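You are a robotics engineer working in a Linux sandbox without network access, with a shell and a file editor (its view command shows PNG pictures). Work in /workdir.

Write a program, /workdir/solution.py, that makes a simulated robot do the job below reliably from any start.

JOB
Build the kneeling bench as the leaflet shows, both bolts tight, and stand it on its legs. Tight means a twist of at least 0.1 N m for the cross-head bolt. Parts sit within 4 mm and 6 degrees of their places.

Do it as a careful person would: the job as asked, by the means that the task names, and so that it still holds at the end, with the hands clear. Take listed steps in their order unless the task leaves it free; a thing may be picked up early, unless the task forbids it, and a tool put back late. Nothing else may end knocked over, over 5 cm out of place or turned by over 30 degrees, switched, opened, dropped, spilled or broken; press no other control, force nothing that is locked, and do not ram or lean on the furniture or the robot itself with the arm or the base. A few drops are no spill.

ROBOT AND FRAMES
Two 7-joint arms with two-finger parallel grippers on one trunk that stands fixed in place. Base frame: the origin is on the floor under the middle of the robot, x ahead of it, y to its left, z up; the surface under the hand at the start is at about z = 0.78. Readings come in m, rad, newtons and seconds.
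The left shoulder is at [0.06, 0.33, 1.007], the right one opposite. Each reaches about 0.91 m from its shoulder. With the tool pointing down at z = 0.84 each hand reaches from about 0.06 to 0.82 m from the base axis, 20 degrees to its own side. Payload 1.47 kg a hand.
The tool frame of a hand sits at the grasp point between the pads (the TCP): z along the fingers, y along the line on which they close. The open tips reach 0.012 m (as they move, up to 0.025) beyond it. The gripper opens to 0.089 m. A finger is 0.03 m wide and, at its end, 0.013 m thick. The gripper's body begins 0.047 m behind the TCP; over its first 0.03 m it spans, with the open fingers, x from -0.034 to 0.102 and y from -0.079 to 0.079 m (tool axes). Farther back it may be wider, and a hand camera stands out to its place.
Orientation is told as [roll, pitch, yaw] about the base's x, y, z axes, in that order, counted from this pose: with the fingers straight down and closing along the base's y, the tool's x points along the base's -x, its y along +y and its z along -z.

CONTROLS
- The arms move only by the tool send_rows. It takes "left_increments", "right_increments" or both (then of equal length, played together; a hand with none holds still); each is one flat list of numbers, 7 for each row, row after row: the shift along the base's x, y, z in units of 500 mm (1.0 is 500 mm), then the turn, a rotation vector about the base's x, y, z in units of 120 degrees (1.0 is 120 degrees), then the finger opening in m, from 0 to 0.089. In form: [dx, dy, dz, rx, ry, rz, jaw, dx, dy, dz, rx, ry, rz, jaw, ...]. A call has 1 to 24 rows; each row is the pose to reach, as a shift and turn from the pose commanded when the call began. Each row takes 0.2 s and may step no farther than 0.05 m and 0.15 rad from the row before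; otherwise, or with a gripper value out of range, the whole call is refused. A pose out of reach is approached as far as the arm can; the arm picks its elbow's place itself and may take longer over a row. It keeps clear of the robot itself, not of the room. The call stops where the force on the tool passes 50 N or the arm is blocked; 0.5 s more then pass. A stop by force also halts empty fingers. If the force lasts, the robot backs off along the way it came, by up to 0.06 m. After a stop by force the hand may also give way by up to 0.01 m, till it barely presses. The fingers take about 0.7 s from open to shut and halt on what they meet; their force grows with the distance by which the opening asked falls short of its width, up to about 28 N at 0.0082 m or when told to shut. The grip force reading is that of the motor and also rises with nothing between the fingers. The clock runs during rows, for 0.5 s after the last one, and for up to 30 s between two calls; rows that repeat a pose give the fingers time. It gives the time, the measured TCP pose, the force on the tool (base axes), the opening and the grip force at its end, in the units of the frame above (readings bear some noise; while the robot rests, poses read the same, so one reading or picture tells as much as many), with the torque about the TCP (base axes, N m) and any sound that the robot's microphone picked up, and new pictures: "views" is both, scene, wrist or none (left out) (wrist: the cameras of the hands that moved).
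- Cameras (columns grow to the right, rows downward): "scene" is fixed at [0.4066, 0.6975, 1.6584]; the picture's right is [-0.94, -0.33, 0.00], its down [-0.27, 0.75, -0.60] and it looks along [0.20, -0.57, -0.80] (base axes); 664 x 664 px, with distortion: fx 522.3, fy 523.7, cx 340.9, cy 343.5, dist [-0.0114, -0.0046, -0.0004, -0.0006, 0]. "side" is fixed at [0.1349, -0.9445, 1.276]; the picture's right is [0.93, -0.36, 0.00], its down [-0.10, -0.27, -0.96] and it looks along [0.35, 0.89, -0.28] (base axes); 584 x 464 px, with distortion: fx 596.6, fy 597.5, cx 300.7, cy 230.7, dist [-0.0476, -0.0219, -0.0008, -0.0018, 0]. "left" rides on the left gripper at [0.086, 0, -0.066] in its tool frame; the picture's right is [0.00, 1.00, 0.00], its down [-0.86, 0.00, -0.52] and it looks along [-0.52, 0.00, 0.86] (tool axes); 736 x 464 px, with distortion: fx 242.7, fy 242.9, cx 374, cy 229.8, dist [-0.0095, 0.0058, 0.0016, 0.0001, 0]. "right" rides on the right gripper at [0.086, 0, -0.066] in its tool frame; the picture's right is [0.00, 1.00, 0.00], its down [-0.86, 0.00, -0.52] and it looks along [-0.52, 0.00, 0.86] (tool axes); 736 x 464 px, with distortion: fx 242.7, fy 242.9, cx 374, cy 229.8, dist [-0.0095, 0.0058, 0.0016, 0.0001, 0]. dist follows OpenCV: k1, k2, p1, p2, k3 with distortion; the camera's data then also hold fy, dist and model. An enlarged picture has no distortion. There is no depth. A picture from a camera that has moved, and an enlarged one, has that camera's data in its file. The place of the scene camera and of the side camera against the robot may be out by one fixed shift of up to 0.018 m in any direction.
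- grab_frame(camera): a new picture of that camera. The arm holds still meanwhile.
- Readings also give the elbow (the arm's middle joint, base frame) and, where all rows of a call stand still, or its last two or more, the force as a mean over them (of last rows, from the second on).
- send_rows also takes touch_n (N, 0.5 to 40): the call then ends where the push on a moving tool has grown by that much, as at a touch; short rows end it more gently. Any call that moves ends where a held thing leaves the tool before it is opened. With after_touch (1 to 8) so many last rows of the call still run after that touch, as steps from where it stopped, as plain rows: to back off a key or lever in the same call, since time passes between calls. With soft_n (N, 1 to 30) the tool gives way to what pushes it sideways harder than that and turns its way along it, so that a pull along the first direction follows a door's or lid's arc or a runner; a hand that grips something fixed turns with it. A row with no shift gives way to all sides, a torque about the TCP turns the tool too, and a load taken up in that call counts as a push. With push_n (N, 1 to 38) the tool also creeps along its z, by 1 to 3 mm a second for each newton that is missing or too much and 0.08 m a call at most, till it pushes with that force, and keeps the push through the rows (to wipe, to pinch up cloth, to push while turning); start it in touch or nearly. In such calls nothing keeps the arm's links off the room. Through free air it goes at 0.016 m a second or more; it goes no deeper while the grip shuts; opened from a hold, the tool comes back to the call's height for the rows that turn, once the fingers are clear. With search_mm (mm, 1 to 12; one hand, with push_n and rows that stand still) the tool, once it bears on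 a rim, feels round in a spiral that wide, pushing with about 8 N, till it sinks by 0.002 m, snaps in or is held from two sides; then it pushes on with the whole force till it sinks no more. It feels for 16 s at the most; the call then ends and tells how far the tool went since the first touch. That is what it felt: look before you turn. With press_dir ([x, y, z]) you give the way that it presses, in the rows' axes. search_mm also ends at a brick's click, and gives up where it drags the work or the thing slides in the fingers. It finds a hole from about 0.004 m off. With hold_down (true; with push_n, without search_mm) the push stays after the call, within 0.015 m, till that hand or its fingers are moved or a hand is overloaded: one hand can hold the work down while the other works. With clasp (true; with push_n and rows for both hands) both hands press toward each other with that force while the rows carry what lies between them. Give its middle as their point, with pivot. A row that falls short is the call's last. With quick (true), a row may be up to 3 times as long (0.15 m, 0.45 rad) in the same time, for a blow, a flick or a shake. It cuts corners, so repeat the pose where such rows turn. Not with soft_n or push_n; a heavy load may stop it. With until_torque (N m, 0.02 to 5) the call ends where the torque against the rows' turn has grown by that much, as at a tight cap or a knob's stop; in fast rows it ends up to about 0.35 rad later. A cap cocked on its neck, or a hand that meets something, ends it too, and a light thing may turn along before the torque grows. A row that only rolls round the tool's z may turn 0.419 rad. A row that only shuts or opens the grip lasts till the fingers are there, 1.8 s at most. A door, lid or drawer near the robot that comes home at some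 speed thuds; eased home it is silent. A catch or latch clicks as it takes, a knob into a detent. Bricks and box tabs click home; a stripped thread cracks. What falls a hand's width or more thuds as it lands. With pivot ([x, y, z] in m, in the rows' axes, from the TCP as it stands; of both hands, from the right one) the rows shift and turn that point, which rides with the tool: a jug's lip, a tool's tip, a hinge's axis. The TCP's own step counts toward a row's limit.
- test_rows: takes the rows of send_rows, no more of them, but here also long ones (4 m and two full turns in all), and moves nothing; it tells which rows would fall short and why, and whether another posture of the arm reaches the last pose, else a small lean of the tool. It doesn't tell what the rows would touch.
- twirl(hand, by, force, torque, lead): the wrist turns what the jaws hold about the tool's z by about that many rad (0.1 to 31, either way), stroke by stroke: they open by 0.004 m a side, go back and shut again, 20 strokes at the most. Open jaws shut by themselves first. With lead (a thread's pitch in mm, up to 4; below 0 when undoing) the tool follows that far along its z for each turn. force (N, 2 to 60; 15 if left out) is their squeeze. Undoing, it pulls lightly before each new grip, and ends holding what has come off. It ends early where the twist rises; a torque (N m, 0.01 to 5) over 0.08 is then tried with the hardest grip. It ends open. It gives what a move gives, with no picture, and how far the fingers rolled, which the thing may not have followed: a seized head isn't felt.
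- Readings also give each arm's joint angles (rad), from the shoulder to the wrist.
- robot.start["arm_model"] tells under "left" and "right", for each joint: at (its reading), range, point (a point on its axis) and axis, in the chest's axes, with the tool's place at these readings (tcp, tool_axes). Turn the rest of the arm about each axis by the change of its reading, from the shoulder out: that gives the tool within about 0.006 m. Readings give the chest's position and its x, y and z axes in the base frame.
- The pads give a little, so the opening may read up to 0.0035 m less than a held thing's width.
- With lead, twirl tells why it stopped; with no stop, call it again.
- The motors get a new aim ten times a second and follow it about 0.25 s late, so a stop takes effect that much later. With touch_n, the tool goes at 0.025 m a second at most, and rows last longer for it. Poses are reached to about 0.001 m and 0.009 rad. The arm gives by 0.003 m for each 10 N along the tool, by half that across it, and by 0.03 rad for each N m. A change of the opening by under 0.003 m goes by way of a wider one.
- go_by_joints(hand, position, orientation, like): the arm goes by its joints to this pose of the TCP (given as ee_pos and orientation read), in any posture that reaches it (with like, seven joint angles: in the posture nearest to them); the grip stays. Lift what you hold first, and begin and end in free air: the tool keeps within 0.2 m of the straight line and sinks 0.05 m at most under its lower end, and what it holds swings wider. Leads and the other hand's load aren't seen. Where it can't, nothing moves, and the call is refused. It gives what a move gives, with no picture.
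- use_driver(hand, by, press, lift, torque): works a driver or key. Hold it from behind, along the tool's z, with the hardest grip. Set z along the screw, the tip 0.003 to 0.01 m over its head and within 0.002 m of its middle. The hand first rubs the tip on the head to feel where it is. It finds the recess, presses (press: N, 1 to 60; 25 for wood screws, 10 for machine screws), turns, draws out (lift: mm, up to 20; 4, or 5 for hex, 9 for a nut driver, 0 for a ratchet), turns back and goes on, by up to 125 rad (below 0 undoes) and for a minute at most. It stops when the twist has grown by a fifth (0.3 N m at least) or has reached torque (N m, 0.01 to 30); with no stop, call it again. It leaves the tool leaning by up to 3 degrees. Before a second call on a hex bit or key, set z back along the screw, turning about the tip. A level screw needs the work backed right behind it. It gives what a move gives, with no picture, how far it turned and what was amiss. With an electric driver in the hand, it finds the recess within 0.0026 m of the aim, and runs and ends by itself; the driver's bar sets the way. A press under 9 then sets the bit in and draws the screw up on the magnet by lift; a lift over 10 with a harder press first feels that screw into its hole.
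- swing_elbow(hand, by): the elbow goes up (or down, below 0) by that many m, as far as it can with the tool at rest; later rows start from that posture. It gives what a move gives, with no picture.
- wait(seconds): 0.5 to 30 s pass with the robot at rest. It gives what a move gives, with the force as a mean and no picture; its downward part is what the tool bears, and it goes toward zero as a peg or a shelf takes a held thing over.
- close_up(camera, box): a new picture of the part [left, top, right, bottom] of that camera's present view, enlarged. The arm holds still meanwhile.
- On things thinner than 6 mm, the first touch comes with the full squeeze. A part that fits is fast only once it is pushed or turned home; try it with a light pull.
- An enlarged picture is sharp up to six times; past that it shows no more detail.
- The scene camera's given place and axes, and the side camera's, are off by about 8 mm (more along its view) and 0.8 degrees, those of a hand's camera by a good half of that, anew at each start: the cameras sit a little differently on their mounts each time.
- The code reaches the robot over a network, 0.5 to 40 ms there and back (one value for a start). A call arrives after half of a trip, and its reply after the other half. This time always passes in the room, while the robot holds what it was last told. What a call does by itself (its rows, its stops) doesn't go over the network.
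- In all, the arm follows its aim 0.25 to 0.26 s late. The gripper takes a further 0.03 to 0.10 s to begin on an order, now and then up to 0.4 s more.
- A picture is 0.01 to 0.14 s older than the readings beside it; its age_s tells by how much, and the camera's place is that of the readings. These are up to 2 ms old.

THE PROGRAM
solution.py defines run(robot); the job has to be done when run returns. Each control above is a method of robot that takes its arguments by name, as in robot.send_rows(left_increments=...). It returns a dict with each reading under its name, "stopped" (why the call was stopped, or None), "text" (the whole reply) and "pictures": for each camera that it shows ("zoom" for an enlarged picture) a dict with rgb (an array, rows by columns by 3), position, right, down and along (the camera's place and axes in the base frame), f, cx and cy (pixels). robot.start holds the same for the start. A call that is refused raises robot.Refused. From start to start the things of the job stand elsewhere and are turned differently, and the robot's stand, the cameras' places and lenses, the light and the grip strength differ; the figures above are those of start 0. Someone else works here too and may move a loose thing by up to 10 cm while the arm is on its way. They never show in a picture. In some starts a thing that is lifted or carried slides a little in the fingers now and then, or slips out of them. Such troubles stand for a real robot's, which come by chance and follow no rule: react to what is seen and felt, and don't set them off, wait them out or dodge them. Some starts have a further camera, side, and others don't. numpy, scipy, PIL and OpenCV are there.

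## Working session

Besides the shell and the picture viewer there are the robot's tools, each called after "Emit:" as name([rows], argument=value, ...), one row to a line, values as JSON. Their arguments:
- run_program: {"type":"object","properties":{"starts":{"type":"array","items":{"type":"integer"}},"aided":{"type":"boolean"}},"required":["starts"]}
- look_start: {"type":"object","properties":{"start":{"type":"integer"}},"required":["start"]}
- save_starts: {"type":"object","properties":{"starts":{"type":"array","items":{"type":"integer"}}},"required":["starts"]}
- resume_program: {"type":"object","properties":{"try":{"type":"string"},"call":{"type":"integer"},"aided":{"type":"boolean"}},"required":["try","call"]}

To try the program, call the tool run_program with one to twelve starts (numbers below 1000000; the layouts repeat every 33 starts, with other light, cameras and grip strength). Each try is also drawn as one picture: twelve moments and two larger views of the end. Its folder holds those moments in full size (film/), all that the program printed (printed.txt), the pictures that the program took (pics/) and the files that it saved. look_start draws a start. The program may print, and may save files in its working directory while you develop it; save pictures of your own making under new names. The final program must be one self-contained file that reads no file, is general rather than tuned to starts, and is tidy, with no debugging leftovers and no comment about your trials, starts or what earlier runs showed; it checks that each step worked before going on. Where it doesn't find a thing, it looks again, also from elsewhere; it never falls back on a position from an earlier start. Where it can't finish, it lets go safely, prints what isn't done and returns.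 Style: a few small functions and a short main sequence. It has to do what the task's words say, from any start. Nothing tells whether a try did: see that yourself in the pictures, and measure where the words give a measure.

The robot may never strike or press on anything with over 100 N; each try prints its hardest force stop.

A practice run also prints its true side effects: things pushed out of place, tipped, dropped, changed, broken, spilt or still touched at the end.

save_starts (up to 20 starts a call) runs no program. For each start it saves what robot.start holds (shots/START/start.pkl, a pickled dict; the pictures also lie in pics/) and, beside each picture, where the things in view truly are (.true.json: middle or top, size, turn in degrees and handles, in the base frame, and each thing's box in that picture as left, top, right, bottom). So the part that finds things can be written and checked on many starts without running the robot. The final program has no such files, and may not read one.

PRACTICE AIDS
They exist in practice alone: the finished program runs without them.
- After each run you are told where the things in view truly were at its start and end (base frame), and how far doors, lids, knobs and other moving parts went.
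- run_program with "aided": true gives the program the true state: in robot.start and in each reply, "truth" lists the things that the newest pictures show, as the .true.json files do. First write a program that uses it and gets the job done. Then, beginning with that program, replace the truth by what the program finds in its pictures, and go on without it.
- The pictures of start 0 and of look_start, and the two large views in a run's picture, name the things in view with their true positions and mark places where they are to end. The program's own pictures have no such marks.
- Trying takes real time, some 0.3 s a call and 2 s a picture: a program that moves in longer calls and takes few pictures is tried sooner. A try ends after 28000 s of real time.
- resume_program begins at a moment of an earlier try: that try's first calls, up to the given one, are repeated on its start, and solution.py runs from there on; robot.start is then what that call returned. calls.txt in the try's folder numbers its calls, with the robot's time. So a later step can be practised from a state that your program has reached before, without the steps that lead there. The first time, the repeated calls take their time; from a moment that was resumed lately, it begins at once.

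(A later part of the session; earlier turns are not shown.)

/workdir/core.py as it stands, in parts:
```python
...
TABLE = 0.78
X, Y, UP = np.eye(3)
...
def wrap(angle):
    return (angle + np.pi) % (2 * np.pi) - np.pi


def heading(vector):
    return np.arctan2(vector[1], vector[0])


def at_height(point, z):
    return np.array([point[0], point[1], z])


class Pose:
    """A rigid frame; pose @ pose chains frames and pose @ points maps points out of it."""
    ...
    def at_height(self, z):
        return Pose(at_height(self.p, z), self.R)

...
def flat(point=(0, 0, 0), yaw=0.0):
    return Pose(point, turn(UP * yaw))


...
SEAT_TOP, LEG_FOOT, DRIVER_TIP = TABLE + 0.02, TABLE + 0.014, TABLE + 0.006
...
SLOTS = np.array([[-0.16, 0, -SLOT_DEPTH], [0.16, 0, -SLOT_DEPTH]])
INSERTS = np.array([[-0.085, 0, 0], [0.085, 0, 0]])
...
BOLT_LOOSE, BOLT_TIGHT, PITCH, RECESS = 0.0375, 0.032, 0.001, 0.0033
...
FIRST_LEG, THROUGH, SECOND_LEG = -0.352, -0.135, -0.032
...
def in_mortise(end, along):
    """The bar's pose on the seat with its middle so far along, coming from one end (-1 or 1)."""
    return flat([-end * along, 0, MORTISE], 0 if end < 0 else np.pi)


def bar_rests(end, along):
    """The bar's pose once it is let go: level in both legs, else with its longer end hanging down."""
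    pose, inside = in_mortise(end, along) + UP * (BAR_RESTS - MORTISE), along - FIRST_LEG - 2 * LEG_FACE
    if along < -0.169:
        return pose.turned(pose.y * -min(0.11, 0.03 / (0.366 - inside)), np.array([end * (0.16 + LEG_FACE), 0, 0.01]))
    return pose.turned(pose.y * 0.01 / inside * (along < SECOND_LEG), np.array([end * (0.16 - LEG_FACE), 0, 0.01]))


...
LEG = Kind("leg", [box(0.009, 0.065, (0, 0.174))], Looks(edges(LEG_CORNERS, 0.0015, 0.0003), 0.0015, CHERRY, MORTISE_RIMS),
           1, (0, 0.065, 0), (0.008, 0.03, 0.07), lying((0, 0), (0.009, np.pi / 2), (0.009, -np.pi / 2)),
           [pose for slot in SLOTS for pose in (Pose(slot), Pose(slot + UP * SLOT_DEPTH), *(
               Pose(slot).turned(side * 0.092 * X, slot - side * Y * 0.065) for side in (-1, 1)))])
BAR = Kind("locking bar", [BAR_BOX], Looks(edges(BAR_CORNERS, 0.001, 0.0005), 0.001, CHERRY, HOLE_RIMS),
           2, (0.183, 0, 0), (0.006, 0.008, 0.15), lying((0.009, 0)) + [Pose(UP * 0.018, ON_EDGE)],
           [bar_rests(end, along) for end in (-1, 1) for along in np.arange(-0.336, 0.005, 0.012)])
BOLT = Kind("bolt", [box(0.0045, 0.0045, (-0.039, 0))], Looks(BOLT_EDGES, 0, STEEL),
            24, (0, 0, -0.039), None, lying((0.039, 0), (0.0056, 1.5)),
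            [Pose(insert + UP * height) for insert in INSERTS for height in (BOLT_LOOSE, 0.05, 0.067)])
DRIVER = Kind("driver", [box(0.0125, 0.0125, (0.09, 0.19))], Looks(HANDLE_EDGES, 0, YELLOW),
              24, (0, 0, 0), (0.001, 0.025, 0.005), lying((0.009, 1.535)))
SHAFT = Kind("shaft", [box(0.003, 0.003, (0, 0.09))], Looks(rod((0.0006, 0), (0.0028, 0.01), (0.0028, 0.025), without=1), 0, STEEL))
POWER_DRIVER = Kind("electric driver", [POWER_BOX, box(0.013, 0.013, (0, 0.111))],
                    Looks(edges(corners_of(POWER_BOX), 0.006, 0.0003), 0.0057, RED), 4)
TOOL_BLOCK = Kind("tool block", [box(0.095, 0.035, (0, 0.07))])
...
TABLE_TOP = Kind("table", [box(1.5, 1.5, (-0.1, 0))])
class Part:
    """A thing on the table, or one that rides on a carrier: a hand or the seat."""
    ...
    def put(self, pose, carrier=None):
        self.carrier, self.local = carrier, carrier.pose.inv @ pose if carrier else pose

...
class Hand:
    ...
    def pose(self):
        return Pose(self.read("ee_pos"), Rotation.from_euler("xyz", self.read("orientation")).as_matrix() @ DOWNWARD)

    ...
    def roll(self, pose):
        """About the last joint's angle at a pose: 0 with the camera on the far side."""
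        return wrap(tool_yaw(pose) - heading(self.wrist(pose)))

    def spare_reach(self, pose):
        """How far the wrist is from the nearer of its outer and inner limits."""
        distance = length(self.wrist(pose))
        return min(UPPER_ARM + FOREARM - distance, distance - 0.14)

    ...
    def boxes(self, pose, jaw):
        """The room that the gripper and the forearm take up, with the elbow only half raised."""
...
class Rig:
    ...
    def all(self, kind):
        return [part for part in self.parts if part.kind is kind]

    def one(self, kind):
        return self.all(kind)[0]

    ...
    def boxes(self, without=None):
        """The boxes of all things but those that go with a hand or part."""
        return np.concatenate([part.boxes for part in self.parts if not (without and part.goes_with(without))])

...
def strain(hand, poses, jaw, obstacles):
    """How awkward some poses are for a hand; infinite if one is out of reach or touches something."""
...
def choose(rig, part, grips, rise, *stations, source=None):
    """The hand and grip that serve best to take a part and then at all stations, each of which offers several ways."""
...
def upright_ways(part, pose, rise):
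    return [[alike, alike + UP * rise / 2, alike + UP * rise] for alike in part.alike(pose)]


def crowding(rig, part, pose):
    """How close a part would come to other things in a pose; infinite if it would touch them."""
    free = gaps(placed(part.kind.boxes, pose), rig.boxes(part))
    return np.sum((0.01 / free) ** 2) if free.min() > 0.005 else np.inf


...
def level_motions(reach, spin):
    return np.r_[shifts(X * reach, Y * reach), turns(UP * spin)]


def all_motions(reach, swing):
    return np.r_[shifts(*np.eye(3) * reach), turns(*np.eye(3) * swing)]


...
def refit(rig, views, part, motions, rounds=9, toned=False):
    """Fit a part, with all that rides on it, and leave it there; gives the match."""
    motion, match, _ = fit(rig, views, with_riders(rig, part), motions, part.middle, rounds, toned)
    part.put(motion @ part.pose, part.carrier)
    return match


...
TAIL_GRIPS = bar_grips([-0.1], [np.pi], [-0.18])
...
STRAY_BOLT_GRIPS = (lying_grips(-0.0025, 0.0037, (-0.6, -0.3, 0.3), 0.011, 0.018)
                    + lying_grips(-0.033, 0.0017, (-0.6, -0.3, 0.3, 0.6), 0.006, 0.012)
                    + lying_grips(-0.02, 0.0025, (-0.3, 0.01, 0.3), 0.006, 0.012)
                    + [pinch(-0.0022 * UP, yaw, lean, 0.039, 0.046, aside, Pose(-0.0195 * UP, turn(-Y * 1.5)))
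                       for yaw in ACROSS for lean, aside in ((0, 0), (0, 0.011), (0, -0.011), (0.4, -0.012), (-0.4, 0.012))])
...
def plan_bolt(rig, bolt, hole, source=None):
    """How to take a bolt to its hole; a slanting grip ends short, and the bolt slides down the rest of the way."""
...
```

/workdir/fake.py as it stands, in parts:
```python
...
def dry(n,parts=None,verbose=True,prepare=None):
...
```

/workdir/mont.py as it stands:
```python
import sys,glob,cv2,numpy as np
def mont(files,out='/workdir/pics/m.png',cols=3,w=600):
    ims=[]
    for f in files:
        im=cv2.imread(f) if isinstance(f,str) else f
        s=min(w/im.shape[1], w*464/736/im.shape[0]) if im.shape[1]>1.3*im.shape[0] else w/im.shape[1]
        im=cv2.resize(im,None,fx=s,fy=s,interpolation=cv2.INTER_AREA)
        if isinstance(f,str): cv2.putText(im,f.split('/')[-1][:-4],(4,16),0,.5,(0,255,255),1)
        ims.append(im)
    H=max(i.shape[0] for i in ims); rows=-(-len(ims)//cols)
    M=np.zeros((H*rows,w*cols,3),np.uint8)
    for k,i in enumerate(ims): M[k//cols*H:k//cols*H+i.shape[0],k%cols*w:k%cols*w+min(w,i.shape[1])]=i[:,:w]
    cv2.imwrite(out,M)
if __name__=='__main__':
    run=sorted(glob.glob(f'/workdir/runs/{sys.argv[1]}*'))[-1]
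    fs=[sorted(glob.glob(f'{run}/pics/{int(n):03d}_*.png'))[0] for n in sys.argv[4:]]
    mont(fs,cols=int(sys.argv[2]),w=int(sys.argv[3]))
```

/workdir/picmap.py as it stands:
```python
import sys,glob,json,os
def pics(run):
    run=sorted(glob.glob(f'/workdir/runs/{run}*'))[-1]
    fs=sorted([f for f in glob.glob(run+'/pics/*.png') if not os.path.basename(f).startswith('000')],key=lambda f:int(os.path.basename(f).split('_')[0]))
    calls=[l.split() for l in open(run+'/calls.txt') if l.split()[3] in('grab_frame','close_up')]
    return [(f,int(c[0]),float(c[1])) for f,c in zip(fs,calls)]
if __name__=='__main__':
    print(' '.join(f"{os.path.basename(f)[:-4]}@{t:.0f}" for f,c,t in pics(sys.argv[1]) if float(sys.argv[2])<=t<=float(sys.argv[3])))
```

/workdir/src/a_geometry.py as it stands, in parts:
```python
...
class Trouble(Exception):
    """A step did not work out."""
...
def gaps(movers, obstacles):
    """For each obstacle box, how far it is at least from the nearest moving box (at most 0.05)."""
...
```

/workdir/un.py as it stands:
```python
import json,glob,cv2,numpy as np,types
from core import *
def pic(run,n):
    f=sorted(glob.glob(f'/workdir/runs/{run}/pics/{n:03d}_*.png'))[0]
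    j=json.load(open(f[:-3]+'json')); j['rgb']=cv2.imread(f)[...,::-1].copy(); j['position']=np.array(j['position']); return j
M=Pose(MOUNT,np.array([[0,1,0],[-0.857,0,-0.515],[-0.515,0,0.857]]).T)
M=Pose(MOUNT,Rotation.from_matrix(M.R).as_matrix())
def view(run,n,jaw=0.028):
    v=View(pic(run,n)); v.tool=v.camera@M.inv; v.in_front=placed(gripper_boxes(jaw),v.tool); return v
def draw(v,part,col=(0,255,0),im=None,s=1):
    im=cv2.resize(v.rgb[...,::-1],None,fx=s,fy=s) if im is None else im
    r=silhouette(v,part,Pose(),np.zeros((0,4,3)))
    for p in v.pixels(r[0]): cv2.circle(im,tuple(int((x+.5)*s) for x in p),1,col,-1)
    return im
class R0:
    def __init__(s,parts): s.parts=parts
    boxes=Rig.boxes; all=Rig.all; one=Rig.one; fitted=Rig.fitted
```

View /workdir/pics/m.png

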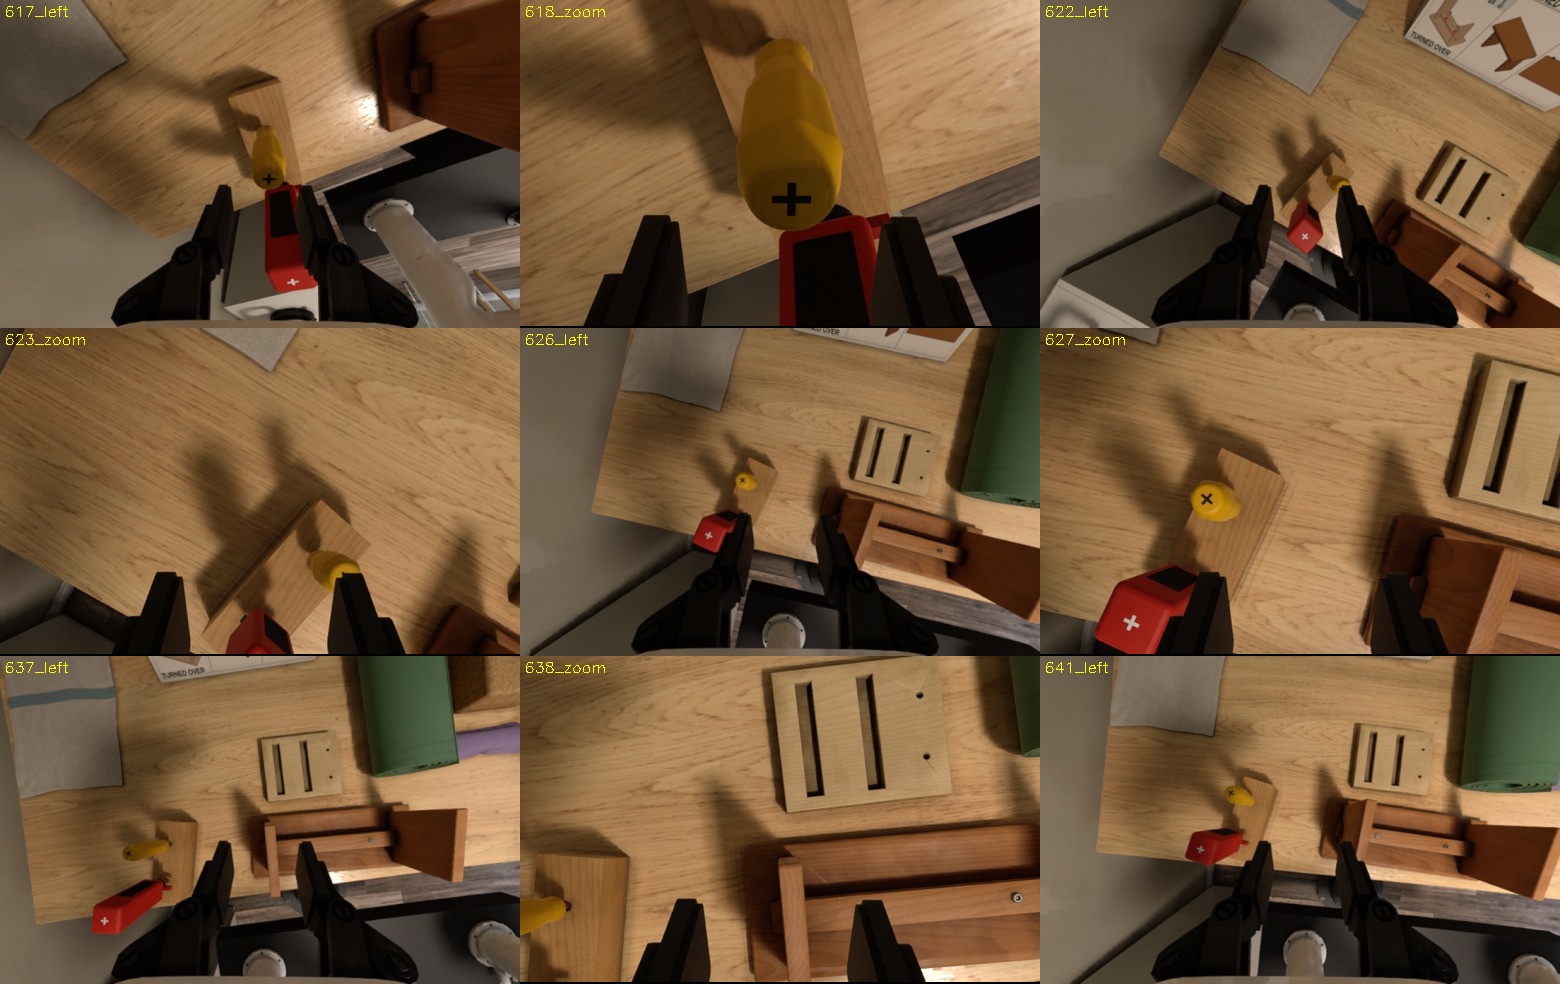

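```bash
cd /workdir; grep -n "^SURE\|^BY_CHANCE\|SURE," src/*.py | head -3; grep -n "DRIVER_TIP =\|HANDLE_EDGES =" -A1 src/*.py; sed -n '/^def fit(/,/^def /p' src/e_fit.py; cat > t_x.py <<'E'
from un import *
import core
np.set_printoptions(precision=4,suppress=True)
run='059_start351'
V=[view(run,n,.044) for n in (617,618)]+[view(run,n,.089) for n in (622,623,626,627)]
def parts():
    d=Part(DRIVER,flat([.473,.495,DRIVER_TIP])); sh=Part(SHAFT,d.pose); sh.put(d.pose,d)
    return d,R0([Part(TABLE_TOP,flat(UP*TABLE)),d,sh,Part(POWER_DRIVER,flat([.391,.512,DRIVER_TIP],np.radians(-12))),Part(TOOL_BLOCK,flat([.432,.504,TABLE],np.radians(-12)))])
for vs,name in ((V[:2],'sight'),(V,'all'),(V[2:],'far')):
  for toned in (False,True):
    for m,mn in ((level_motions(.012,0),'level'),(all_motions(.008,.06),'all')):
        d,rig=parts(); q=refit(rig,vs,d,m,10,toned); print(name,toned,mn,round(q,3),d.middle,d.pose.z)
d,rig=parts(); refit(rig,V[:2],d,level_motions(.012,0),10)
cv2.imwrite('pics/m.png',np.hstack([draw(V[0],d),draw(V[1],d)]))
E
OMP_NUM_THREADS=1 python t_x.py
```

```text
src/e_fit.py:4:BY_CHANCE, SURE = 0.25, 0.45
src/b_parts.py:41:SEAT_TOP, LEG_FOOT, DRIVER_TIP = TABLE + 0.02, TABLE + 0.014, TABLE + 0.006
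src/b_parts.py-42-SLOT_DEPTH, LEG_FACE = 0.012, 0.009
--
src/b_parts.py:65:HANDLE_EDGES = np.concatenate([rod((0.0117, 0.0892), (0.0117, 0.1), without=1),
src/b_parts.py-66-                               rod((0.0108, 0.106), (0.0135, 0.13), (0.0145, 0.165), (0.0125, 0.186), (0.0095, 0.19), without=-1)])
def fit(rig, views, parts, motions, pivot, rounds=9, toned=False):
    """Move parts together until their outlines lie on edges in the pictures; gives motion, match and points seen.

    Each row of motions is the farthest shift and turn (about a pivot) to try in one direction."""
    motion, trials = Pose(), trial_moves(len(motions))
    for scale in 0.62 ** np.arange(rounds):
        score, count = np.zeros(len(trials)), 0
        for view, part in itertools.product(views, parts):
            others = [placed(other.boxes, motion) if other in parts else other.boxes
                      for other in rig.parts[1:] if other is not part]
            points, outward = silhouette(view, part, motion, np.concatenate(others + [np.zeros((0, 4, 3))]))
            if len(points):
                slopes = scale * np.c_[outward, cross(points - motion @ pivot, outward)] @ motions.T
                tone = part.kind.looks.tone if toned else None
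                table, steps = edge_profiles(view, points, outward, np.abs(slopes).sum(1), tone)
                slack = np.median(np.maximum(np.abs(slopes).sum(1) / 7, 0.0004) / steps)
                table = ndimage.gaussian_filter1d(ndimage.maximum_filter1d(table, 1 + 2 * int(slack)), 0.3 + slack / 2)
                places = (trials @ (slopes / steps[:, None]).T + 48 + 97 * np.arange(len(points))).astype(np.float32)
                whole, table = places.astype(int), table.ravel()
                score += (table[whole] + (places - whole) * (table[whole + 1] - table[whole])).sum(1)
                count += len(points)
        best = np.argmax(score - 0.002 * count * scale * length(trials))
        step = scale * trials[best] @ motions
        motion = motion.turned(step[3:], motion @ pivot) + step[:3]
    return motion, score[best] / (count + 10), count


def shifts(*vectors):
sight False level 0.481 [0.4779 0.4905 0.926 ] [0. 0. 1.]
sight False all 0.722 [0.4819 0.4877 0.933 ] [ 0.0428 -0.0437  0.9981]
sight True level 0.493 [0.4785 0.4893 0.926 ] [0. 0. 1.]
sight True all 0.59 [0.4818 0.4877 0.9325] [ 0.045  -0.0379  0.9983]
all False level 0.51 [0.478  0.4908 0.926 ] [0. 0. 1.]
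all False all 0.561 [0.4786 0.4897 0.927 ] [ 0.0181 -0.031   0.9994]
all True level 0.502 [0.4783 0.4896 0.926 ] [0. 0. 1.]
all True all 0.541 [0.4783 0.4897 0.9267] [ 0.0171 -0.0289  0.9994]
far False level 0.539 [0.4782 0.4918 0.926 ] [0. 0. 1.]
far False all 0.578 [0.4783 0.4906 0.9232] [ 0.0217 -0.0158  0.9996]
far True level 0.507 [0.4785 0.4904 0.926 ] [0. 0. 1.]
far True all 0.528 [0.4783 0.4907 0.9225] [ 0.0246 -0.0195  0.9995]Traceback (most recent call last):
  File "/workdir/t_x.py", line 14, in <module>
    cv2.imwrite('pics/m.png',np.hstack([draw(V[0],d),draw(V[1],d)]))
                             ~~~~~~~~~^^^^^^^^^^^^^^^^^^^^^^^^^^^^^
    return _nx.concatenate(arrs, 1, dtype=dtype, casting=casting)
           ~~~~~~~~~~~~~~~^^^^^^^^^^^^^^^^^^^^^^^^^^^^^^^^^^^^^^^
ValueError: all the input array dimensions except for the concatenation axis must match exactly, but along dimension 0, the array at index 0 has size 464 and the array at index 1 has size 461
```

```bash
cd /workdir; python picmap.py 059_start32 380 900 | cut -c1-1500; cat fake.py | sed -n 55,100p
```

```text
307_right@391 308_zoom@391 309_zoom@391 310_zoom@392 317_left@405 318_zoom@405 324_left@412 325_zoom@412 334_left@429 335_zoom@429 344_right@443 345_zoom@443 351_left@463 352_zoom@463 353_zoom@464 354_zoom@464 361_right@480 362_zoom@480 370_right@489 371_zoom@489 374_right@495 375_right@495 376_zoom@495 377_zoom@496 386_right@507 387_zoom@507 388_zoom@507 389_zoom@507 394_left@526 395_zoom@526 403_right@540 404_zoom@540 409_left@561 410_zoom@561 411_zoom@561 412_zoom@561 416_left@571 417_zoom@572 423_right@583 424_zoom@583 430_left@603 431_zoom@603 432_zoom@603 433_zoom@603 436_left@613 437_zoom@613 443_right@625 444_zoom@625 450_left@645 451_zoom@645 452_zoom@646 453_zoom@646 456_left@656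 457_zoom@656 463_right@668 464_zoom@668 471_left@690 472_zoom@690 473_zoom@690 474_zoom@690 477_left@702 478_zoom@702 485_right@714 486_zoom@714 492_left@738 493_zoom@738 494_zoom@738 495_zoom@739 498_left@753 499_zoom@753 505_right@765 506_zoom@765 512_left@787 513_zoom@787 514_zoom@788 515_zoom@788 518_left@801 519_zoom@801 524_right@813 525_zoom@813 532_left@836 533_zoom@836 534_zoom@836 535_zoom@836 538_left@847 539_zoom@847 545_right@859 546_zoom@859 552_left@883 553_zoom@883 554_zoom@883 555_zoom@883
    f=Fake(n); rig=Rig(f); f.rig=rig; out=[]
    rig.parts+=parts or surveyed(n) or complete([p for p in map(from_truth,{(t['name'],tuple(np.round(t['centre'],2))):t for t in things(n)}.values()) if p])
    d=rig.one(DRIVER); rig.parts.append(Part(SHAFT,d.pose)); rig.one(SHAFT).put(d.pose,d); rig.driver_home=d.pose
    for name in 'sight sight_held sight_seat'.split(): setattr(core,name,lambda *a:None)
    core.Hand.look=lambda *a:None
    core.Hand.raise_elbow=lambda s:None; core.refit=lambda *a,**k:1.; core.seat_stays=lambda h:True; core.find_in_bench=lambda *a:True; core.agreed=lambda v,f,near,l:near; core.find_hole=lambda v,near,*a:(near,0)
    def sight_tip(hand,target):
        tool=hand.pose
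        for side in (-.038,.038,0): hand.move(hand.drawn_in(tool+(side*tool.y-.012*at_height(tool.x,0)),.002))
    core.sight_tip=sight_tip; core.feel=lambda h,spot,lift:(h.shift(at_height(spot-h.held.lead,0)),h.shift(spot-h.held.lead),h.shift(UP*lift))
    def screw(hand,bolt,yaw):
        G=flat(bolt.pose.p,yaw)@hand.held.local.inv; hand.follow(glide(hand.pose,G,.2,hand.spin_to(G))); turn_driver(hand,bolt,np.pi,1,8); hand.held.put(hand.held.pose.at_height(.829),hand); return True
    core.screw=screw
    def close_on(hand,part,grip):
        f.width=grip.width; P=part.pose@grip.pose
        out.append(f"{part.kind.name[:3]}:{hand.side[0]} ln{np.arccos(min(1,-P.z[2])):.2f} r{hand.roll(P):.1f} s{hand.spare_reach(P)*1000:.0f}")
        old(hand,part,grip)
    old=dry.close_on; core.close_on=close_on
    t=time.time(); rig.front=rig.one(SEAT).pose
    try:
        for h in rig.hands: h.move(h.drawn_in(h.pose.at_height(max(h.pose.p[2],1.1))))
        if prepare: prepare(rig)
        for name,step in STEPS[1:]: step(rig)
        finish(rig)
        res='ok'
    except Exception as e:
        res='FAIL '+repr(e)+(traceback.format_exc()[-600:] if not isinstance(e,Trouble) else str([f.name for f in traceback.extract_tb(e.__traceback__)][1:]))
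    if verbose: print(n,res,f't={f.t:.0f} calls={f.calls} cpu={time.time()-t:.0f}',' | '.join(out) if verbose>1 or res!='ok' else '',flush=True)
    return res
dry.close_on=core.close_on
if __name__=='__main__':
    for n in map(int,sys.argv[1:]): dry(n)
```

```bash
cd /workdir; python mont.py 059_start32 3 520 325 334 335 352 362 371 410 417 424
```

```text
(no output)
```

View /workdir/pics/m.png

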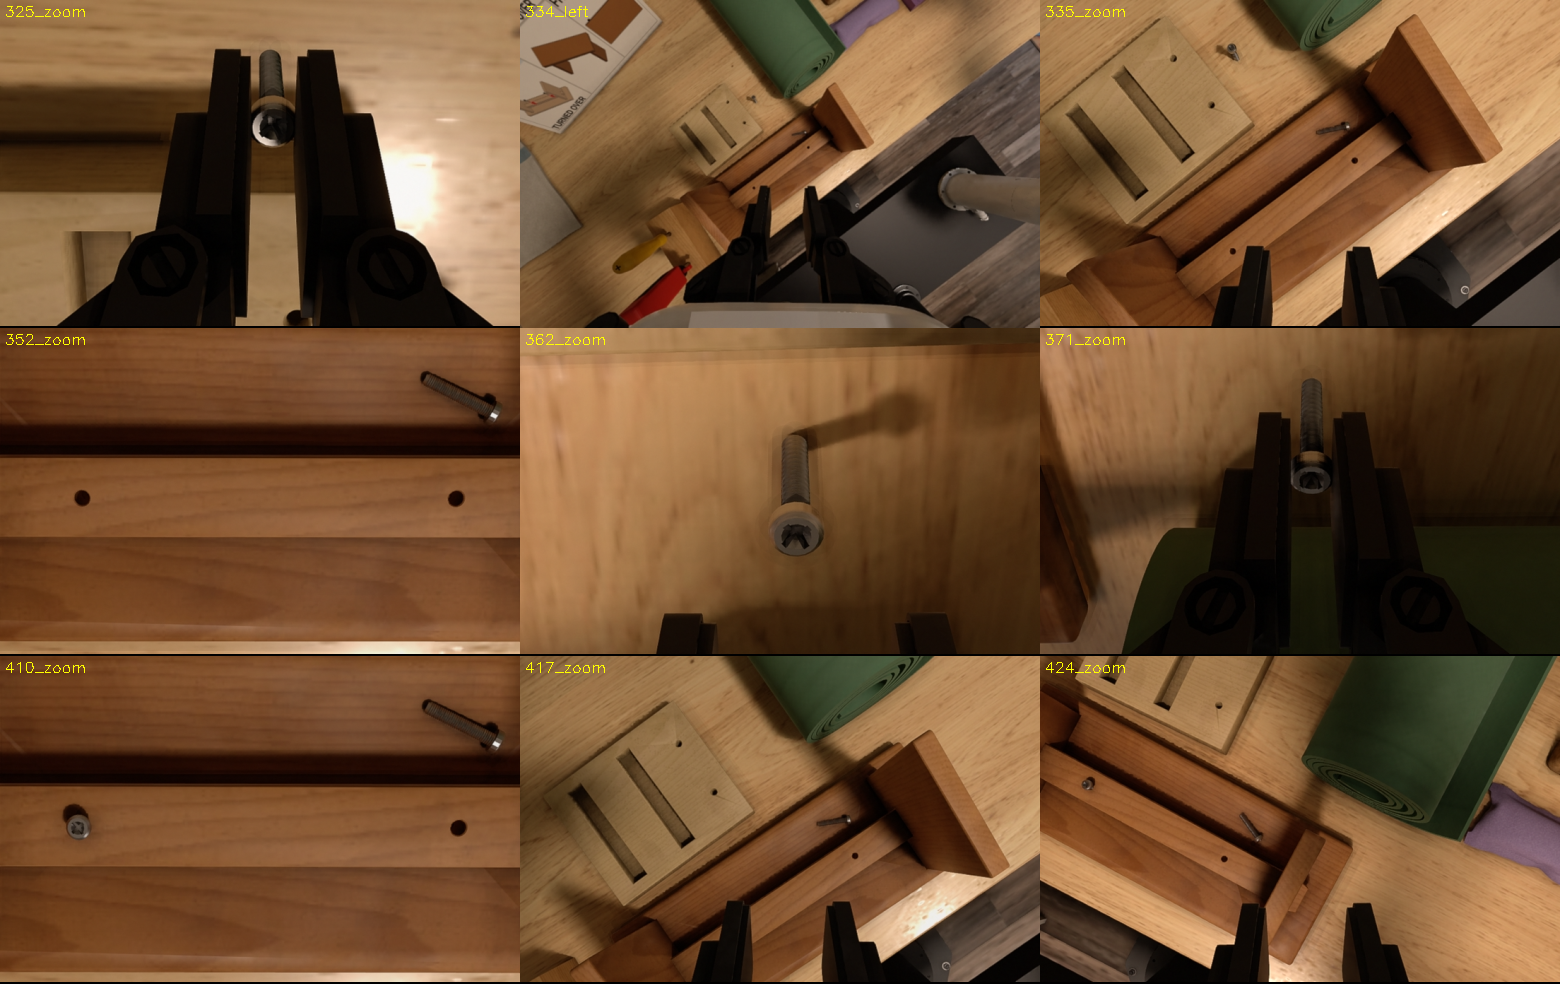

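Emit:
save_starts(starts=[32])

```text
shots/32: start.pkl, pics/000_scene.true.json, pics/000_right.true.json, pics/000_left.true.json, pics/000_side.true.json
```

```bash
cd /workdir; sed -n '/^BOLT = /,/^DRIVER/p;/^def lying/,/^$/p' src/b_parts.py; sed -n '/^def best_ways/,/^def choose/p;/^def upright_ways/,/^def route/p' src/d_plan.py; cat > t_x.py <<'E'
import fake,core,sys,numpy as np
from core import *
np.set_printoptions(precision=3,suppress=True)
ALL=core.STEPS
def prepare(rig):
    s=rig.seat
    for l,slot in zip(rig.all(LEG),SLOTS): l.put(s.pose@Pose(slot),s)
    rig.one(BAR).put(s.pose@bar_rests(-1,0),s)
    b=rig.all(BOLT)[0]; rig.all(BOLT)[1].put(s.pose@Pose(INSERTS[1]+UP*BOLT_LOOSE),s)
    for yaw in np.arange(0,6.3,.01):
        P=s.pose@flat([0,0,0],yaw)@BOLT.rests[1]
        if abs(wrap(heading(s.pose.R.T@P.z)-np.radians(155)))<.01: break
    P=P+at_height(s.pose@[-.091,-.042,0]-P@(-.0195*UP),0); b.put(P); print(s.pose.inv@P.p,s.pose.inv@(P@BOLT.lead))
    print('pick',''.join(str(int(choose(rig,b,[g],.06).hand is not None)) for g in STRAY_BOLT_GRIPS))
    spots=[flat([0, y, 0], yaw) @ BOLT.rests[1] + 0.02 * flat(yaw=yaw).x for y in (0.052, -0.052) for yaw in (0, np.pi)]
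    for sp in spots:
        print(sp.p,'crowd',crowding(rig,b,s.pose@sp+UP*.012),'to',choose(rig,b,STRAY_BOLT_GRIPS,.06,upright_ways(b,s.pose@sp,.05)).cost,'from',plan_bolt(rig,b,at_height(INSERTS[0],BOLT_LOOSE),s.pose@sp).cost)
    fake.STEPS=(None,ALL[3])
fake.dry(32,verbose=2,prepare=prepare)
E
OMP_NUM_THREADS=1 python t_x.py
```

```text
def lying(*ways):
    """Poses on a level top, for each height above it and turn about y."""
    return [Pose(UP * height, turn(Y * angle)) for height, angle in ways]

BOLT = Kind("bolt", [box(0.0045, 0.0045, (-0.039, 0))], Looks(BOLT_EDGES, 0, STEEL),
            24, (0, 0, -0.039), None, lying((0.039, 0), (0.0056, 1.5)),
            [Pose(insert + UP * height) for insert in INSERTS for height in (BOLT_LOOSE, 0.05, 0.067)])
DRIVER = Kind("driver", [box(0.0125, 0.0125, (0.09, 0.19))], Looks(HANDLE_EDGES, 0, YELLOW),
def best_ways(hand, part, grip, stations, budget=np.inf):
    """One way (a list of the part's poses) from each station, such that a grip suits them all; after their cost."""
    others, chains = hand.obstacles(part), [(0.0, [], None)]
    for station in stations:
        longer = []
        for way in station:
            poses = [pose @ grip.pose for pose in way]
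            own = 0 if poses[0].near(hand.pose, 1e-6) else strain(hand, poses, grip.jaw, others)
            yaw = hand.roll(poses[0]) + heading(hand.wrist(poses[0]))
            longer.append(min(((cost + own + (0.1 * (yaw - last) ** 2 if ways else 0), ways + [way], yaw)
                               for cost, ways, last in chains), key=first))
        chains = [chain for chain in longer if chain[0] < budget]
        if not chains:
            return np.inf, None
    return min(chains, key=first)[:2]


def choose(rig, part, grips, rise, *stations, source=None):
def upright_ways(part, pose, rise):
    return [[alike, alike + UP * rise / 2, alike + UP * rise] for alike in part.alike(pose)]


def crowding(rig, part, pose):
    """How close a part would come to other things in a pose; infinite if it would touch them."""
    free = gaps(placed(part.kind.boxes, pose), rig.boxes(part))
    return np.sum((0.01 / free) ** 2) if free.min() > 0.005 else np.inf


def detours():
    """Ways round things, cheapest first: extra height, a midpoint's shift, the turn's share on reaching and leaving it."""
    sides = [np.zeros(3)] + [far * flat(yaw=k * np.pi / 4).x for far in (0.08, 0.16, 0.26, 0.36) for k in range(8)]
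    shares = {(0.5, 0.5): 0, (0, 0): 0.03, (1, 1): 0.03, (0, 1): 0.08}
    options = itertools.product((0, 0.015, 0.035, 0.06, 0.1, 0.14, 0.175, 0.23), sides, shares)
    return sorted(options, key=lambda option: 2.5 * option[0] + length(option[1]) + shares[option[2]])


def route(hand, goal):
[-0.1086 -0.0337  0.0056] [-0.0734 -0.0503  0.0028]
pick 000000000000000000000000000000
[0.02   0.052  0.0056] crowd 1.5165106455036774 to inf from 42.89534484685163
[-0.02    0.052   0.0056] crowd 1.5165106455036776 to inf from 41.70363510450315
[ 0.02   -0.052   0.0056] crowd 1.5235158991113706 to inf from 42.972153567551956
[-0.02   -0.052   0.0056] crowd 1.5233912902668258 to inf from 41.76684509060472
32 FAIL Trouble('no hand can get at the bolt')['set_bolts', 'relay', 'pick', 'approach'] t=2 calls=2 cpu=11 
```

```bash
cd /workdir; cat >> t_x.py <<'E'
def prepare2(rig):
    prepare(rig); b=rig.all(BOLT)[0]; s=rig.seat
    names=[p.kind.name for p in rig.parts if p is not b for _ in p.boxes]
    for h in rig.hands:
      for k,g in enumerate(STRAY_BOLT_GRIPS[6:20]):
        T=b.pose@g.pose; G=gaps(h.boxes(T,g.jaw),rig.boxes(b)); G=np.array([[gaps(x[None],o[None]).min() for o in rig.boxes(b)] for x in h.boxes(T,g.jaw)])
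        print(h.side,k+6,'reach',round(h.spare_reach(T),2),'roll',round(h.roll(T),1),[(int(i),names[j],round(G[i,j]*1000,1)) for i,j in zip(*np.where(G<.0015))])
    raise Trouble('x')
fake.dry(32,verbose=2,prepare=prepare2)
E
sed -i 's/^fake.dry(32,verbose=2,prepare=prepare)$//; s/^    for sp in spots:/    for sp in []:/' t_x.py; OMP_NUM_THREADS=1 python t_x.py | sed 's/np.float64//g'; sed -n '/^def gaps/,/^def /p' src/a_geometry.py; grep -n "^LEG = \|^BAR = \|^SEAT = " -A2 src/b_parts.py
```

```text
[-0.1086 -0.0337  0.0056] [-0.0734 -0.0503  0.0028]
pick 000000000000000000000000000000
left 6 reach 0.18 roll 1.5 [(2, 'leg holder', (0.3)), (4, 'seat', (-0.3)), (5, 'seat', (-0.3))]
left 7 reach 0.18 roll -1.7 [(4, 'seat', (-0.3)), (5, 'seat', (-0.3))]
left 8 reach 0.18 roll 1.6 [(4, 'seat', (-0.6)), (5, 'seat', (-0.6))]
left 9 reach 0.18 roll -1.5 [(4, 'seat', (-0.6)), (5, 'seat', (-0.6))]
left 10 reach 0.15 roll 1.9 [(0, 'leg', (-0.2)), (1, 'leg', (-7.3))]
left 11 reach 0.15 roll -1.2 [(0, 'leg', (-0.2)), (2, 'leg', (-54.6))]
left 12 reach 0.12 roll 2.0 [(0, 'leg', (-48.5)), (1, 'leg', (-34.3)), (3, 'leg', (-19.7)), (9, 'leg', (1.0))]
left 13 reach 0.12 roll -1.1 [(0, 'leg', (-48.5)), (2, 'leg', (-42.5)), (3, 'leg', (-19.7)), (8, 'leg', (1.0))]
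left 14 reach 0.18 roll 1.6 [(4, 'seat', (-0.5)), (5, 'seat', (-0.5))]
left 15 reach 0.18 roll -1.5 [(2, 'leg', (0.3)), (4, 'seat', (-0.5)), (5, 'seat', (-0.5))]
left 16 reach 0.17 roll 1.8 [(4, 'seat', (-0.3)), (5, 'seat', (-0.3))]
left 17 reach 0.17 roll -1.4 [(2, 'leg', (-30.8)), (4, 'seat', (-0.3)), (5, 'seat', (-0.3))]
left 18 reach 0.15 roll 1.9 [(0, 'leg', (-12.9)), (1, 'leg', (-19.0))]
left 19 reach 0.15 roll -1.2 [(0, 'leg', (-12.9)), (2, 'leg', (-51.5))]
right 6 reach 0.02 roll 0.3 [(2, 'leg holder', (0.3)), (4, 'seat', (-0.3)), (5, 'seat', (-0.3))]
right 7 reach 0.02 roll -2.8 [(4, 'seat', (-0.3)), (5, 'seat', (-0.3))]
right 8 reach 0.09 roll 0.4 [(4, 'seat', (-0.6)), (5, 'seat', (-0.6))]
right 9 reach 0.09 roll -2.7 [(4, 'seat', (-0.6)), (5, 'seat', (-0.6))]
right 10 reach 0.24 roll 0.5 [(0, 'leg', (-0.2)), (1, 'leg', (-7.3))]
right 11 reach 0.24 roll -2.6 [(0, 'leg', (-0.2)), (2, 'leg', (-54.6))]
right 12 reach 0.21 roll 0.6 [(0, 'leg', (-48.5)), (1, 'leg', (-34.3)), (3, 'leg', (-19.7)), (9, 'leg', (1.0))]
right 13 reach 0.21 roll -2.5 [(0, 'leg', (-48.5)), (2, 'leg', (-42.5)), (3, 'leg', (-19.7)), (8, 'leg', (1.0))]
right 14 reach 0.1 roll 0.4 [(4, 'seat', (-0.5)), (5, 'seat', (-0.5))]
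right 15 reach 0.1 roll -2.7 [(2, 'leg', (0.3)), (4, 'seat', (-0.5)), (5, 'seat', (-0.5))]
right 16 reach 0.18 roll 0.5 [(4, 'seat', (-0.3)), (5, 'seat', (-0.3))]
right 17 reach 0.18 roll -2.7 [(2, 'leg', (-30.8)), (4, 'seat', (-0.3)), (5, 'seat', (-0.3))]
right 18 reach 0.25 roll 0.6 [(0, 'leg', (-12.9)), (1, 'leg', (-19.0))]
right 19 reach 0.25 roll -2.6 [(0, 'leg', (-12.9)), (2, 'leg', (-51.5))]
32 FAIL Trouble('x')['prepare2'] t=2 calls=2 cpu=1 
def gaps(movers, obstacles):
    """For each obstacle box, how far it is at least from the nearest moving box (at most 0.05)."""
    apart = movers[:, None, 0] - obstacles[None, :, 0]
    spans = np.abs(movers[:, 1:]).sum(1)[:, None] + np.abs(obstacles[:, 1:]).sum(1)[None]
    i, j = np.nonzero((np.abs(apart) - spans).max(2) < 0.05)
    edges = np.concatenate([movers[i, 1:], obstacles[j, 1:]], 1)
    across = cross(edges[:, :3, None], edges[:, None, 3:]).reshape(-1, 9, 3)
    axes = unit(np.concatenate([edges, across + 1e-9 * edges[:, :1]], 1))
    between = np.abs(axes @ apart[i, j, :, None])[..., 0] - np.abs(axes @ edges.transpose(0, 2, 1)).sum(2)
    result = np.full(len(obstacles), 0.05)
    np.minimum.at(result, j, between.max(1))
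    return result

99:SEAT = Kind("seat", [SEAT_BOX], Looks(edges(corners_of(SEAT_BOX), 0.003, 0.0005), 0.003, CHERRY, SLOT_RIMS),
100-            2, rests=[rolled(angle) for angle in (0, 0.2, ON_SIDE, STANDING)])
101:LEG = Kind("leg", [box(0.009, 0.065, (0, 0.174))], Looks(edges(LEG_CORNERS, 0.0015, 0.0003), 0.0015, CHERRY, MORTISE_RIMS),
102-           1, (0, 0.065, 0), (0.008, 0.03, 0.07), lying((0, 0), (0.009, np.pi / 2), (0.009, -np.pi / 2)),
103-           [pose for slot in SLOTS for pose in (Pose(slot), Pose(slot + UP * SLOT_DEPTH), *(
--
105:BAR = Kind("locking bar", [BAR_BOX], Looks(edges(BAR_CORNERS, 0.001, 0.0005), 0.001, CHERRY, HOLE_RIMS),
106-           2, (0.183, 0, 0), (0.006, 0.008, 0.15), lying((0.009, 0)) + [Pose(UP * 0.018, ON_EDGE)],
107-           [bar_rests(end, along) for end in (-1, 1) for along in np.arange(-0.336, 0.005, 0.012)])
```

```bash
cd /workdir; python picmap.py 059_start360 170 420 | cut -c1-1200; sed -n '/def near/,/^$/p' src/a_geometry.py; cat > t_y.py <<'E'
import fake,core,sys,numpy as np
from core import *
np.set_printoptions(precision=3,suppress=True)
def prepare(rig):
    seat=s=rig.seat; bar=rig.one(BAR)
    for l,slot in zip(rig.all(LEG),SLOTS): l.put(s.pose@Pose(slot),s)
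    names=[p.kind.name for p in rig.parts if p is not bar for _ in p.boxes]
    for end in (-1,1):
        lane=[seat.pose @ in_mortise(end, along) for along in np.linspace(FIRST_LEG - 0.02, THROUGH, 6)]
        print('end',end,'crowd',crowding(rig,bar,lane[0]))
        for h in rig.hands:
            T=[p@TAIL_GRIPS[0].pose for p in lane]
            G=gaps(np.concatenate([h.boxes(t,.046) for t in T]),rig.boxes(bar))
            print('  ',h.side,'strain',round(strain(h,T,.046,rig.boxes(bar)),1),'roll',np.round([h.roll(t) for t in T],2),'reach',np.round([h.spare_reach(t) for t in T],3),[(n,round(g*1000,1)) for n,g in zip(names,G) if g<.01])
    raise Trouble('x')
fake.dry(30,verbose=2,prepare=prepare)
E
OMP_NUM_THREADS=1 python t_y.py | sed 's/np.float64//g'; python mont.py 059_start360 3 520 $(python picmap.py 059_start360 200 330 | tr ' ' '\n' | grep -v zoom | cut -d_ -f1 | head -9)
```

```text
146_left@173 147_zoom@173 155_left@182 156_zoom@182 162_left@192 163_left@192 164_zoom@192 180_left@209 181_zoom@210 189_left@222 190_zoom@222 191_zoom@222 192_zoom@222 196_left@230 197_zoom@230 204_left@239 205_zoom@239 212_left@257 213_left@257 214_zoom@257 227_right@285 228_zoom@285 237_right@294 238_zoom@294 249_right@322 250_zoom@322 264_right@350 265_zoom@350 266_zoom@350 267_zoom@350
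    def near(self, other, tolerance):
        return length(self.p - other.p) < tolerance and length(turn_vector(self.R @ other.R.T)) < 6 * tolerance

end -1 crowd 1.5405045536244055
   left strain inf roll [-0.5  -0.53 -0.56 -0.59 -0.63 -0.68] reach [-0.11  -0.069 -0.029  0.01   0.049  0.086] []
   right strain 1.1 roll [-1.39 -1.51 -1.63 -1.75 -1.87 -1.98] reach [0.186 0.18  0.18  0.186 0.197 0.213] []
end 1 crowd 2.2119573081027912
   left strain inf roll [0.9  0.97 1.06 1.16 1.26 1.37] reach [0.21  0.237 0.247 0.227 0.21  0.199] [('electric driver', (0.5)), ('electric driver', (9.0)), ('tool block', (-6.1))]
   right strain inf roll [0.38 0.39 0.41 0.43 0.46 0.48] reach [-0.327 -0.284 -0.24  -0.197 -0.155 -0.113] [('electric driver', (0.5)), ('electric driver', (9.0)), ('tool block', (-6.1))]
30 FAIL Trouble('x')['prepare'] t=2 calls=2 cpu=0 
```

View /workdir/pics/m.png

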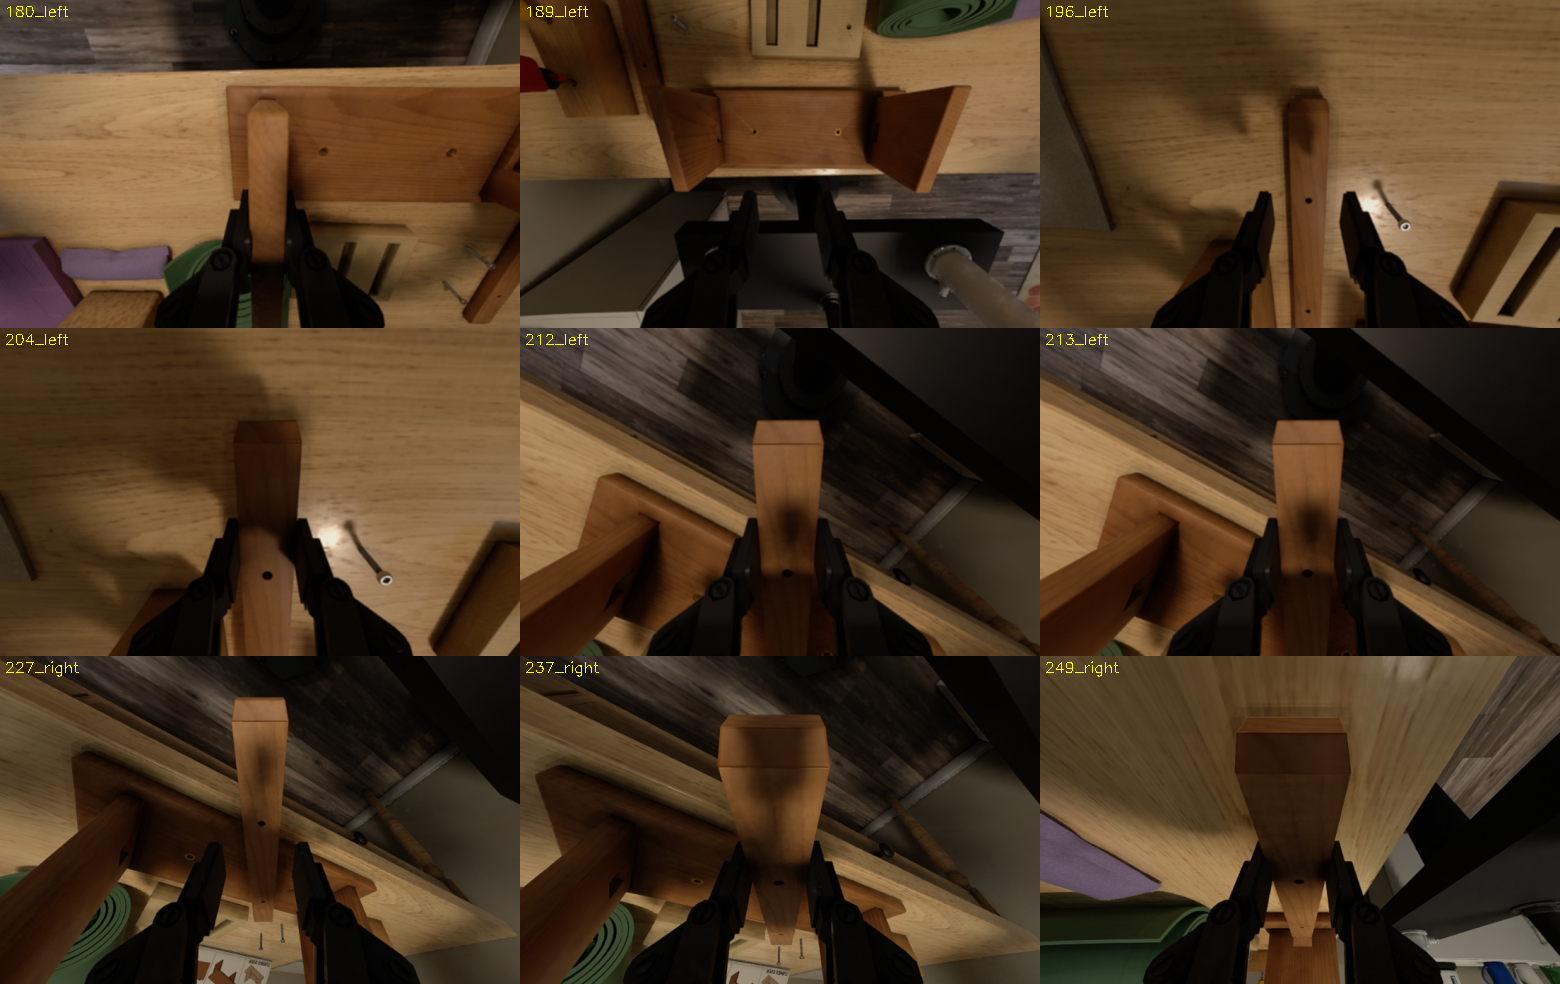

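```bash
cd /workdir; python picmap.py 059_start360 350 620 | cut -c1-1800; awk '$2>345 && $2<440' runs/059_start360/calls.txt | awk '{printf "%s:%s:%s ", $1,$2,substr($4,1,5)}'; head -c 600 runs/059_start360/calls.txt; ls runs/059_start360; python mont.py 059_start360 4 400 $(python picmap.py 059_start360 345 520 | tr ' ' '\n' | grep -v zoom | cut -d_ -f1 | head -12)
```

```text
266_zoom@350 267_zoom@350 328_left@423 329_zoom@423 338_right@437 339_zoom@437 346_left@452 347_zoom@452 348_zoom@453 349_zoom@453 363_right@475 364_zoom@475 377_right@492 378_zoom@492 379_zoom@492 380_zoom@492 386_left@505 387_zoom@505 394_left@513 395_zoom@513 399_left@521 400_left@521 401_zoom@521 402_zoom@522 412_left@535 413_zoom@535 414_zoom@535 415_zoom@535 418_left@541 419_zoom@541 426_left@550 427_zoom@550 431_left@557 432_left@557 433_zoom@557 434_zoom@558 444_left@569 445_zoom@570 446_zoom@570 447_zoom@570 450_left@575 451_zoom@575 457_left@584 458_zoom@584 461_left@592 462_left@592 463_zoom@592 470_zoom@599 471_zoom@599 473_zoom@600 474_zoom@600 476_zoom@602 477_zoom@602 478_left@602
226:347.2:send_ 227:349.7:send_ 228:349.7:grab_ 229:349.7:close 230:350.0:close 231:350.1:close 232:353.5:send_ 233:356.0:send_ 234:357.1:swing 235:358.9:send_ 236:359.6:send_ 237:360.3:send_ 238:363.6:send_ 239:364.3:send_ 240:365.7:send_ 241:366.4:send_ 242:367.2:send_ 243:369.4:send_ 244:371.4:send_ 245:372.7:send_ 246:374.7:send_ 247:375.4:send_ 248:376.7:send_ 249:377.6:send_ 250:380.8:send_ 251:381.6:swing 252:382.5:send_ 253:383.2:send_ 254:383.9:send_ 255:385.1:send_ 256:387.2:send_ 257:387.9:send_ 258:388.8:swing 259:389.7:send_ 260:390.4:send_ 261:391.1:send_ 262:392.2:send_ 263:392.9:send_ 264:393.8:swing 265:394.5:send_ 266:395.2:send_ 267:396.7:send_ 268:397.4:send_ 269:398.2:swing 270:399.0:send_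 271:399.7:send_ 272:400.6:send_ 273:402.0:send_ 274:402.7:send_ 275:403.4:send_ 276:404.3:swing 277:405.0:send_ 278:405.8:send_ 279:407.1:send_ 280:407.8:send_ 281:408.6:swing 282:410.9:send_ 283:412.1:swing 284:414.2:send_ 285:415.3:swing 286:417.6:send_ 287:419.6:send_ 288:422.9:send_ 289:422.9:grab_ 290:422.9:close 291:424.1:swing 292:426.9:send_ 293:429.6:send_ 294:430.7:swing 295:432.7:send_ 296:434.9:send_ 297:437.0:send_ 298:437.0:grab_ 299:437.0:close 1 0.1 s grab_frame
2 0.1 s grab_frame
3 0.9 s send_rows
4 1.6 s send_rows
5 5.0 s swing_elbow
6 7.3 s send_rows
7 9.6 s send_rows
8 11.9 s send_rows
9 14.2 s send_rows
10 14.9 s send_rows
11 20.2 s send_rows
12 21.8 s send_rows
13 21.8 s close_up
14 21.9 s close_up
15 23.1 s send_rows
16 25.2 s send_rows
17 25.2 s close_up
18 25.4 s close_up
19 27.7 s send_rows
20 29.8 s send_rows
21 30.7 s send_rows
22 30.7 s close_up
23 30.9 s close_up
24 33.1 s send_rows
25 35.4 s send_rows
26 37.8 s send_rows
27 39.7 s send_rows
28 39.7 s close_up
29 39.8 s close_up
30 42.3 s send_rows
31 44.6 s send_rows
calls.txt
film
film.png
pics
printed.txt
solution.py
```

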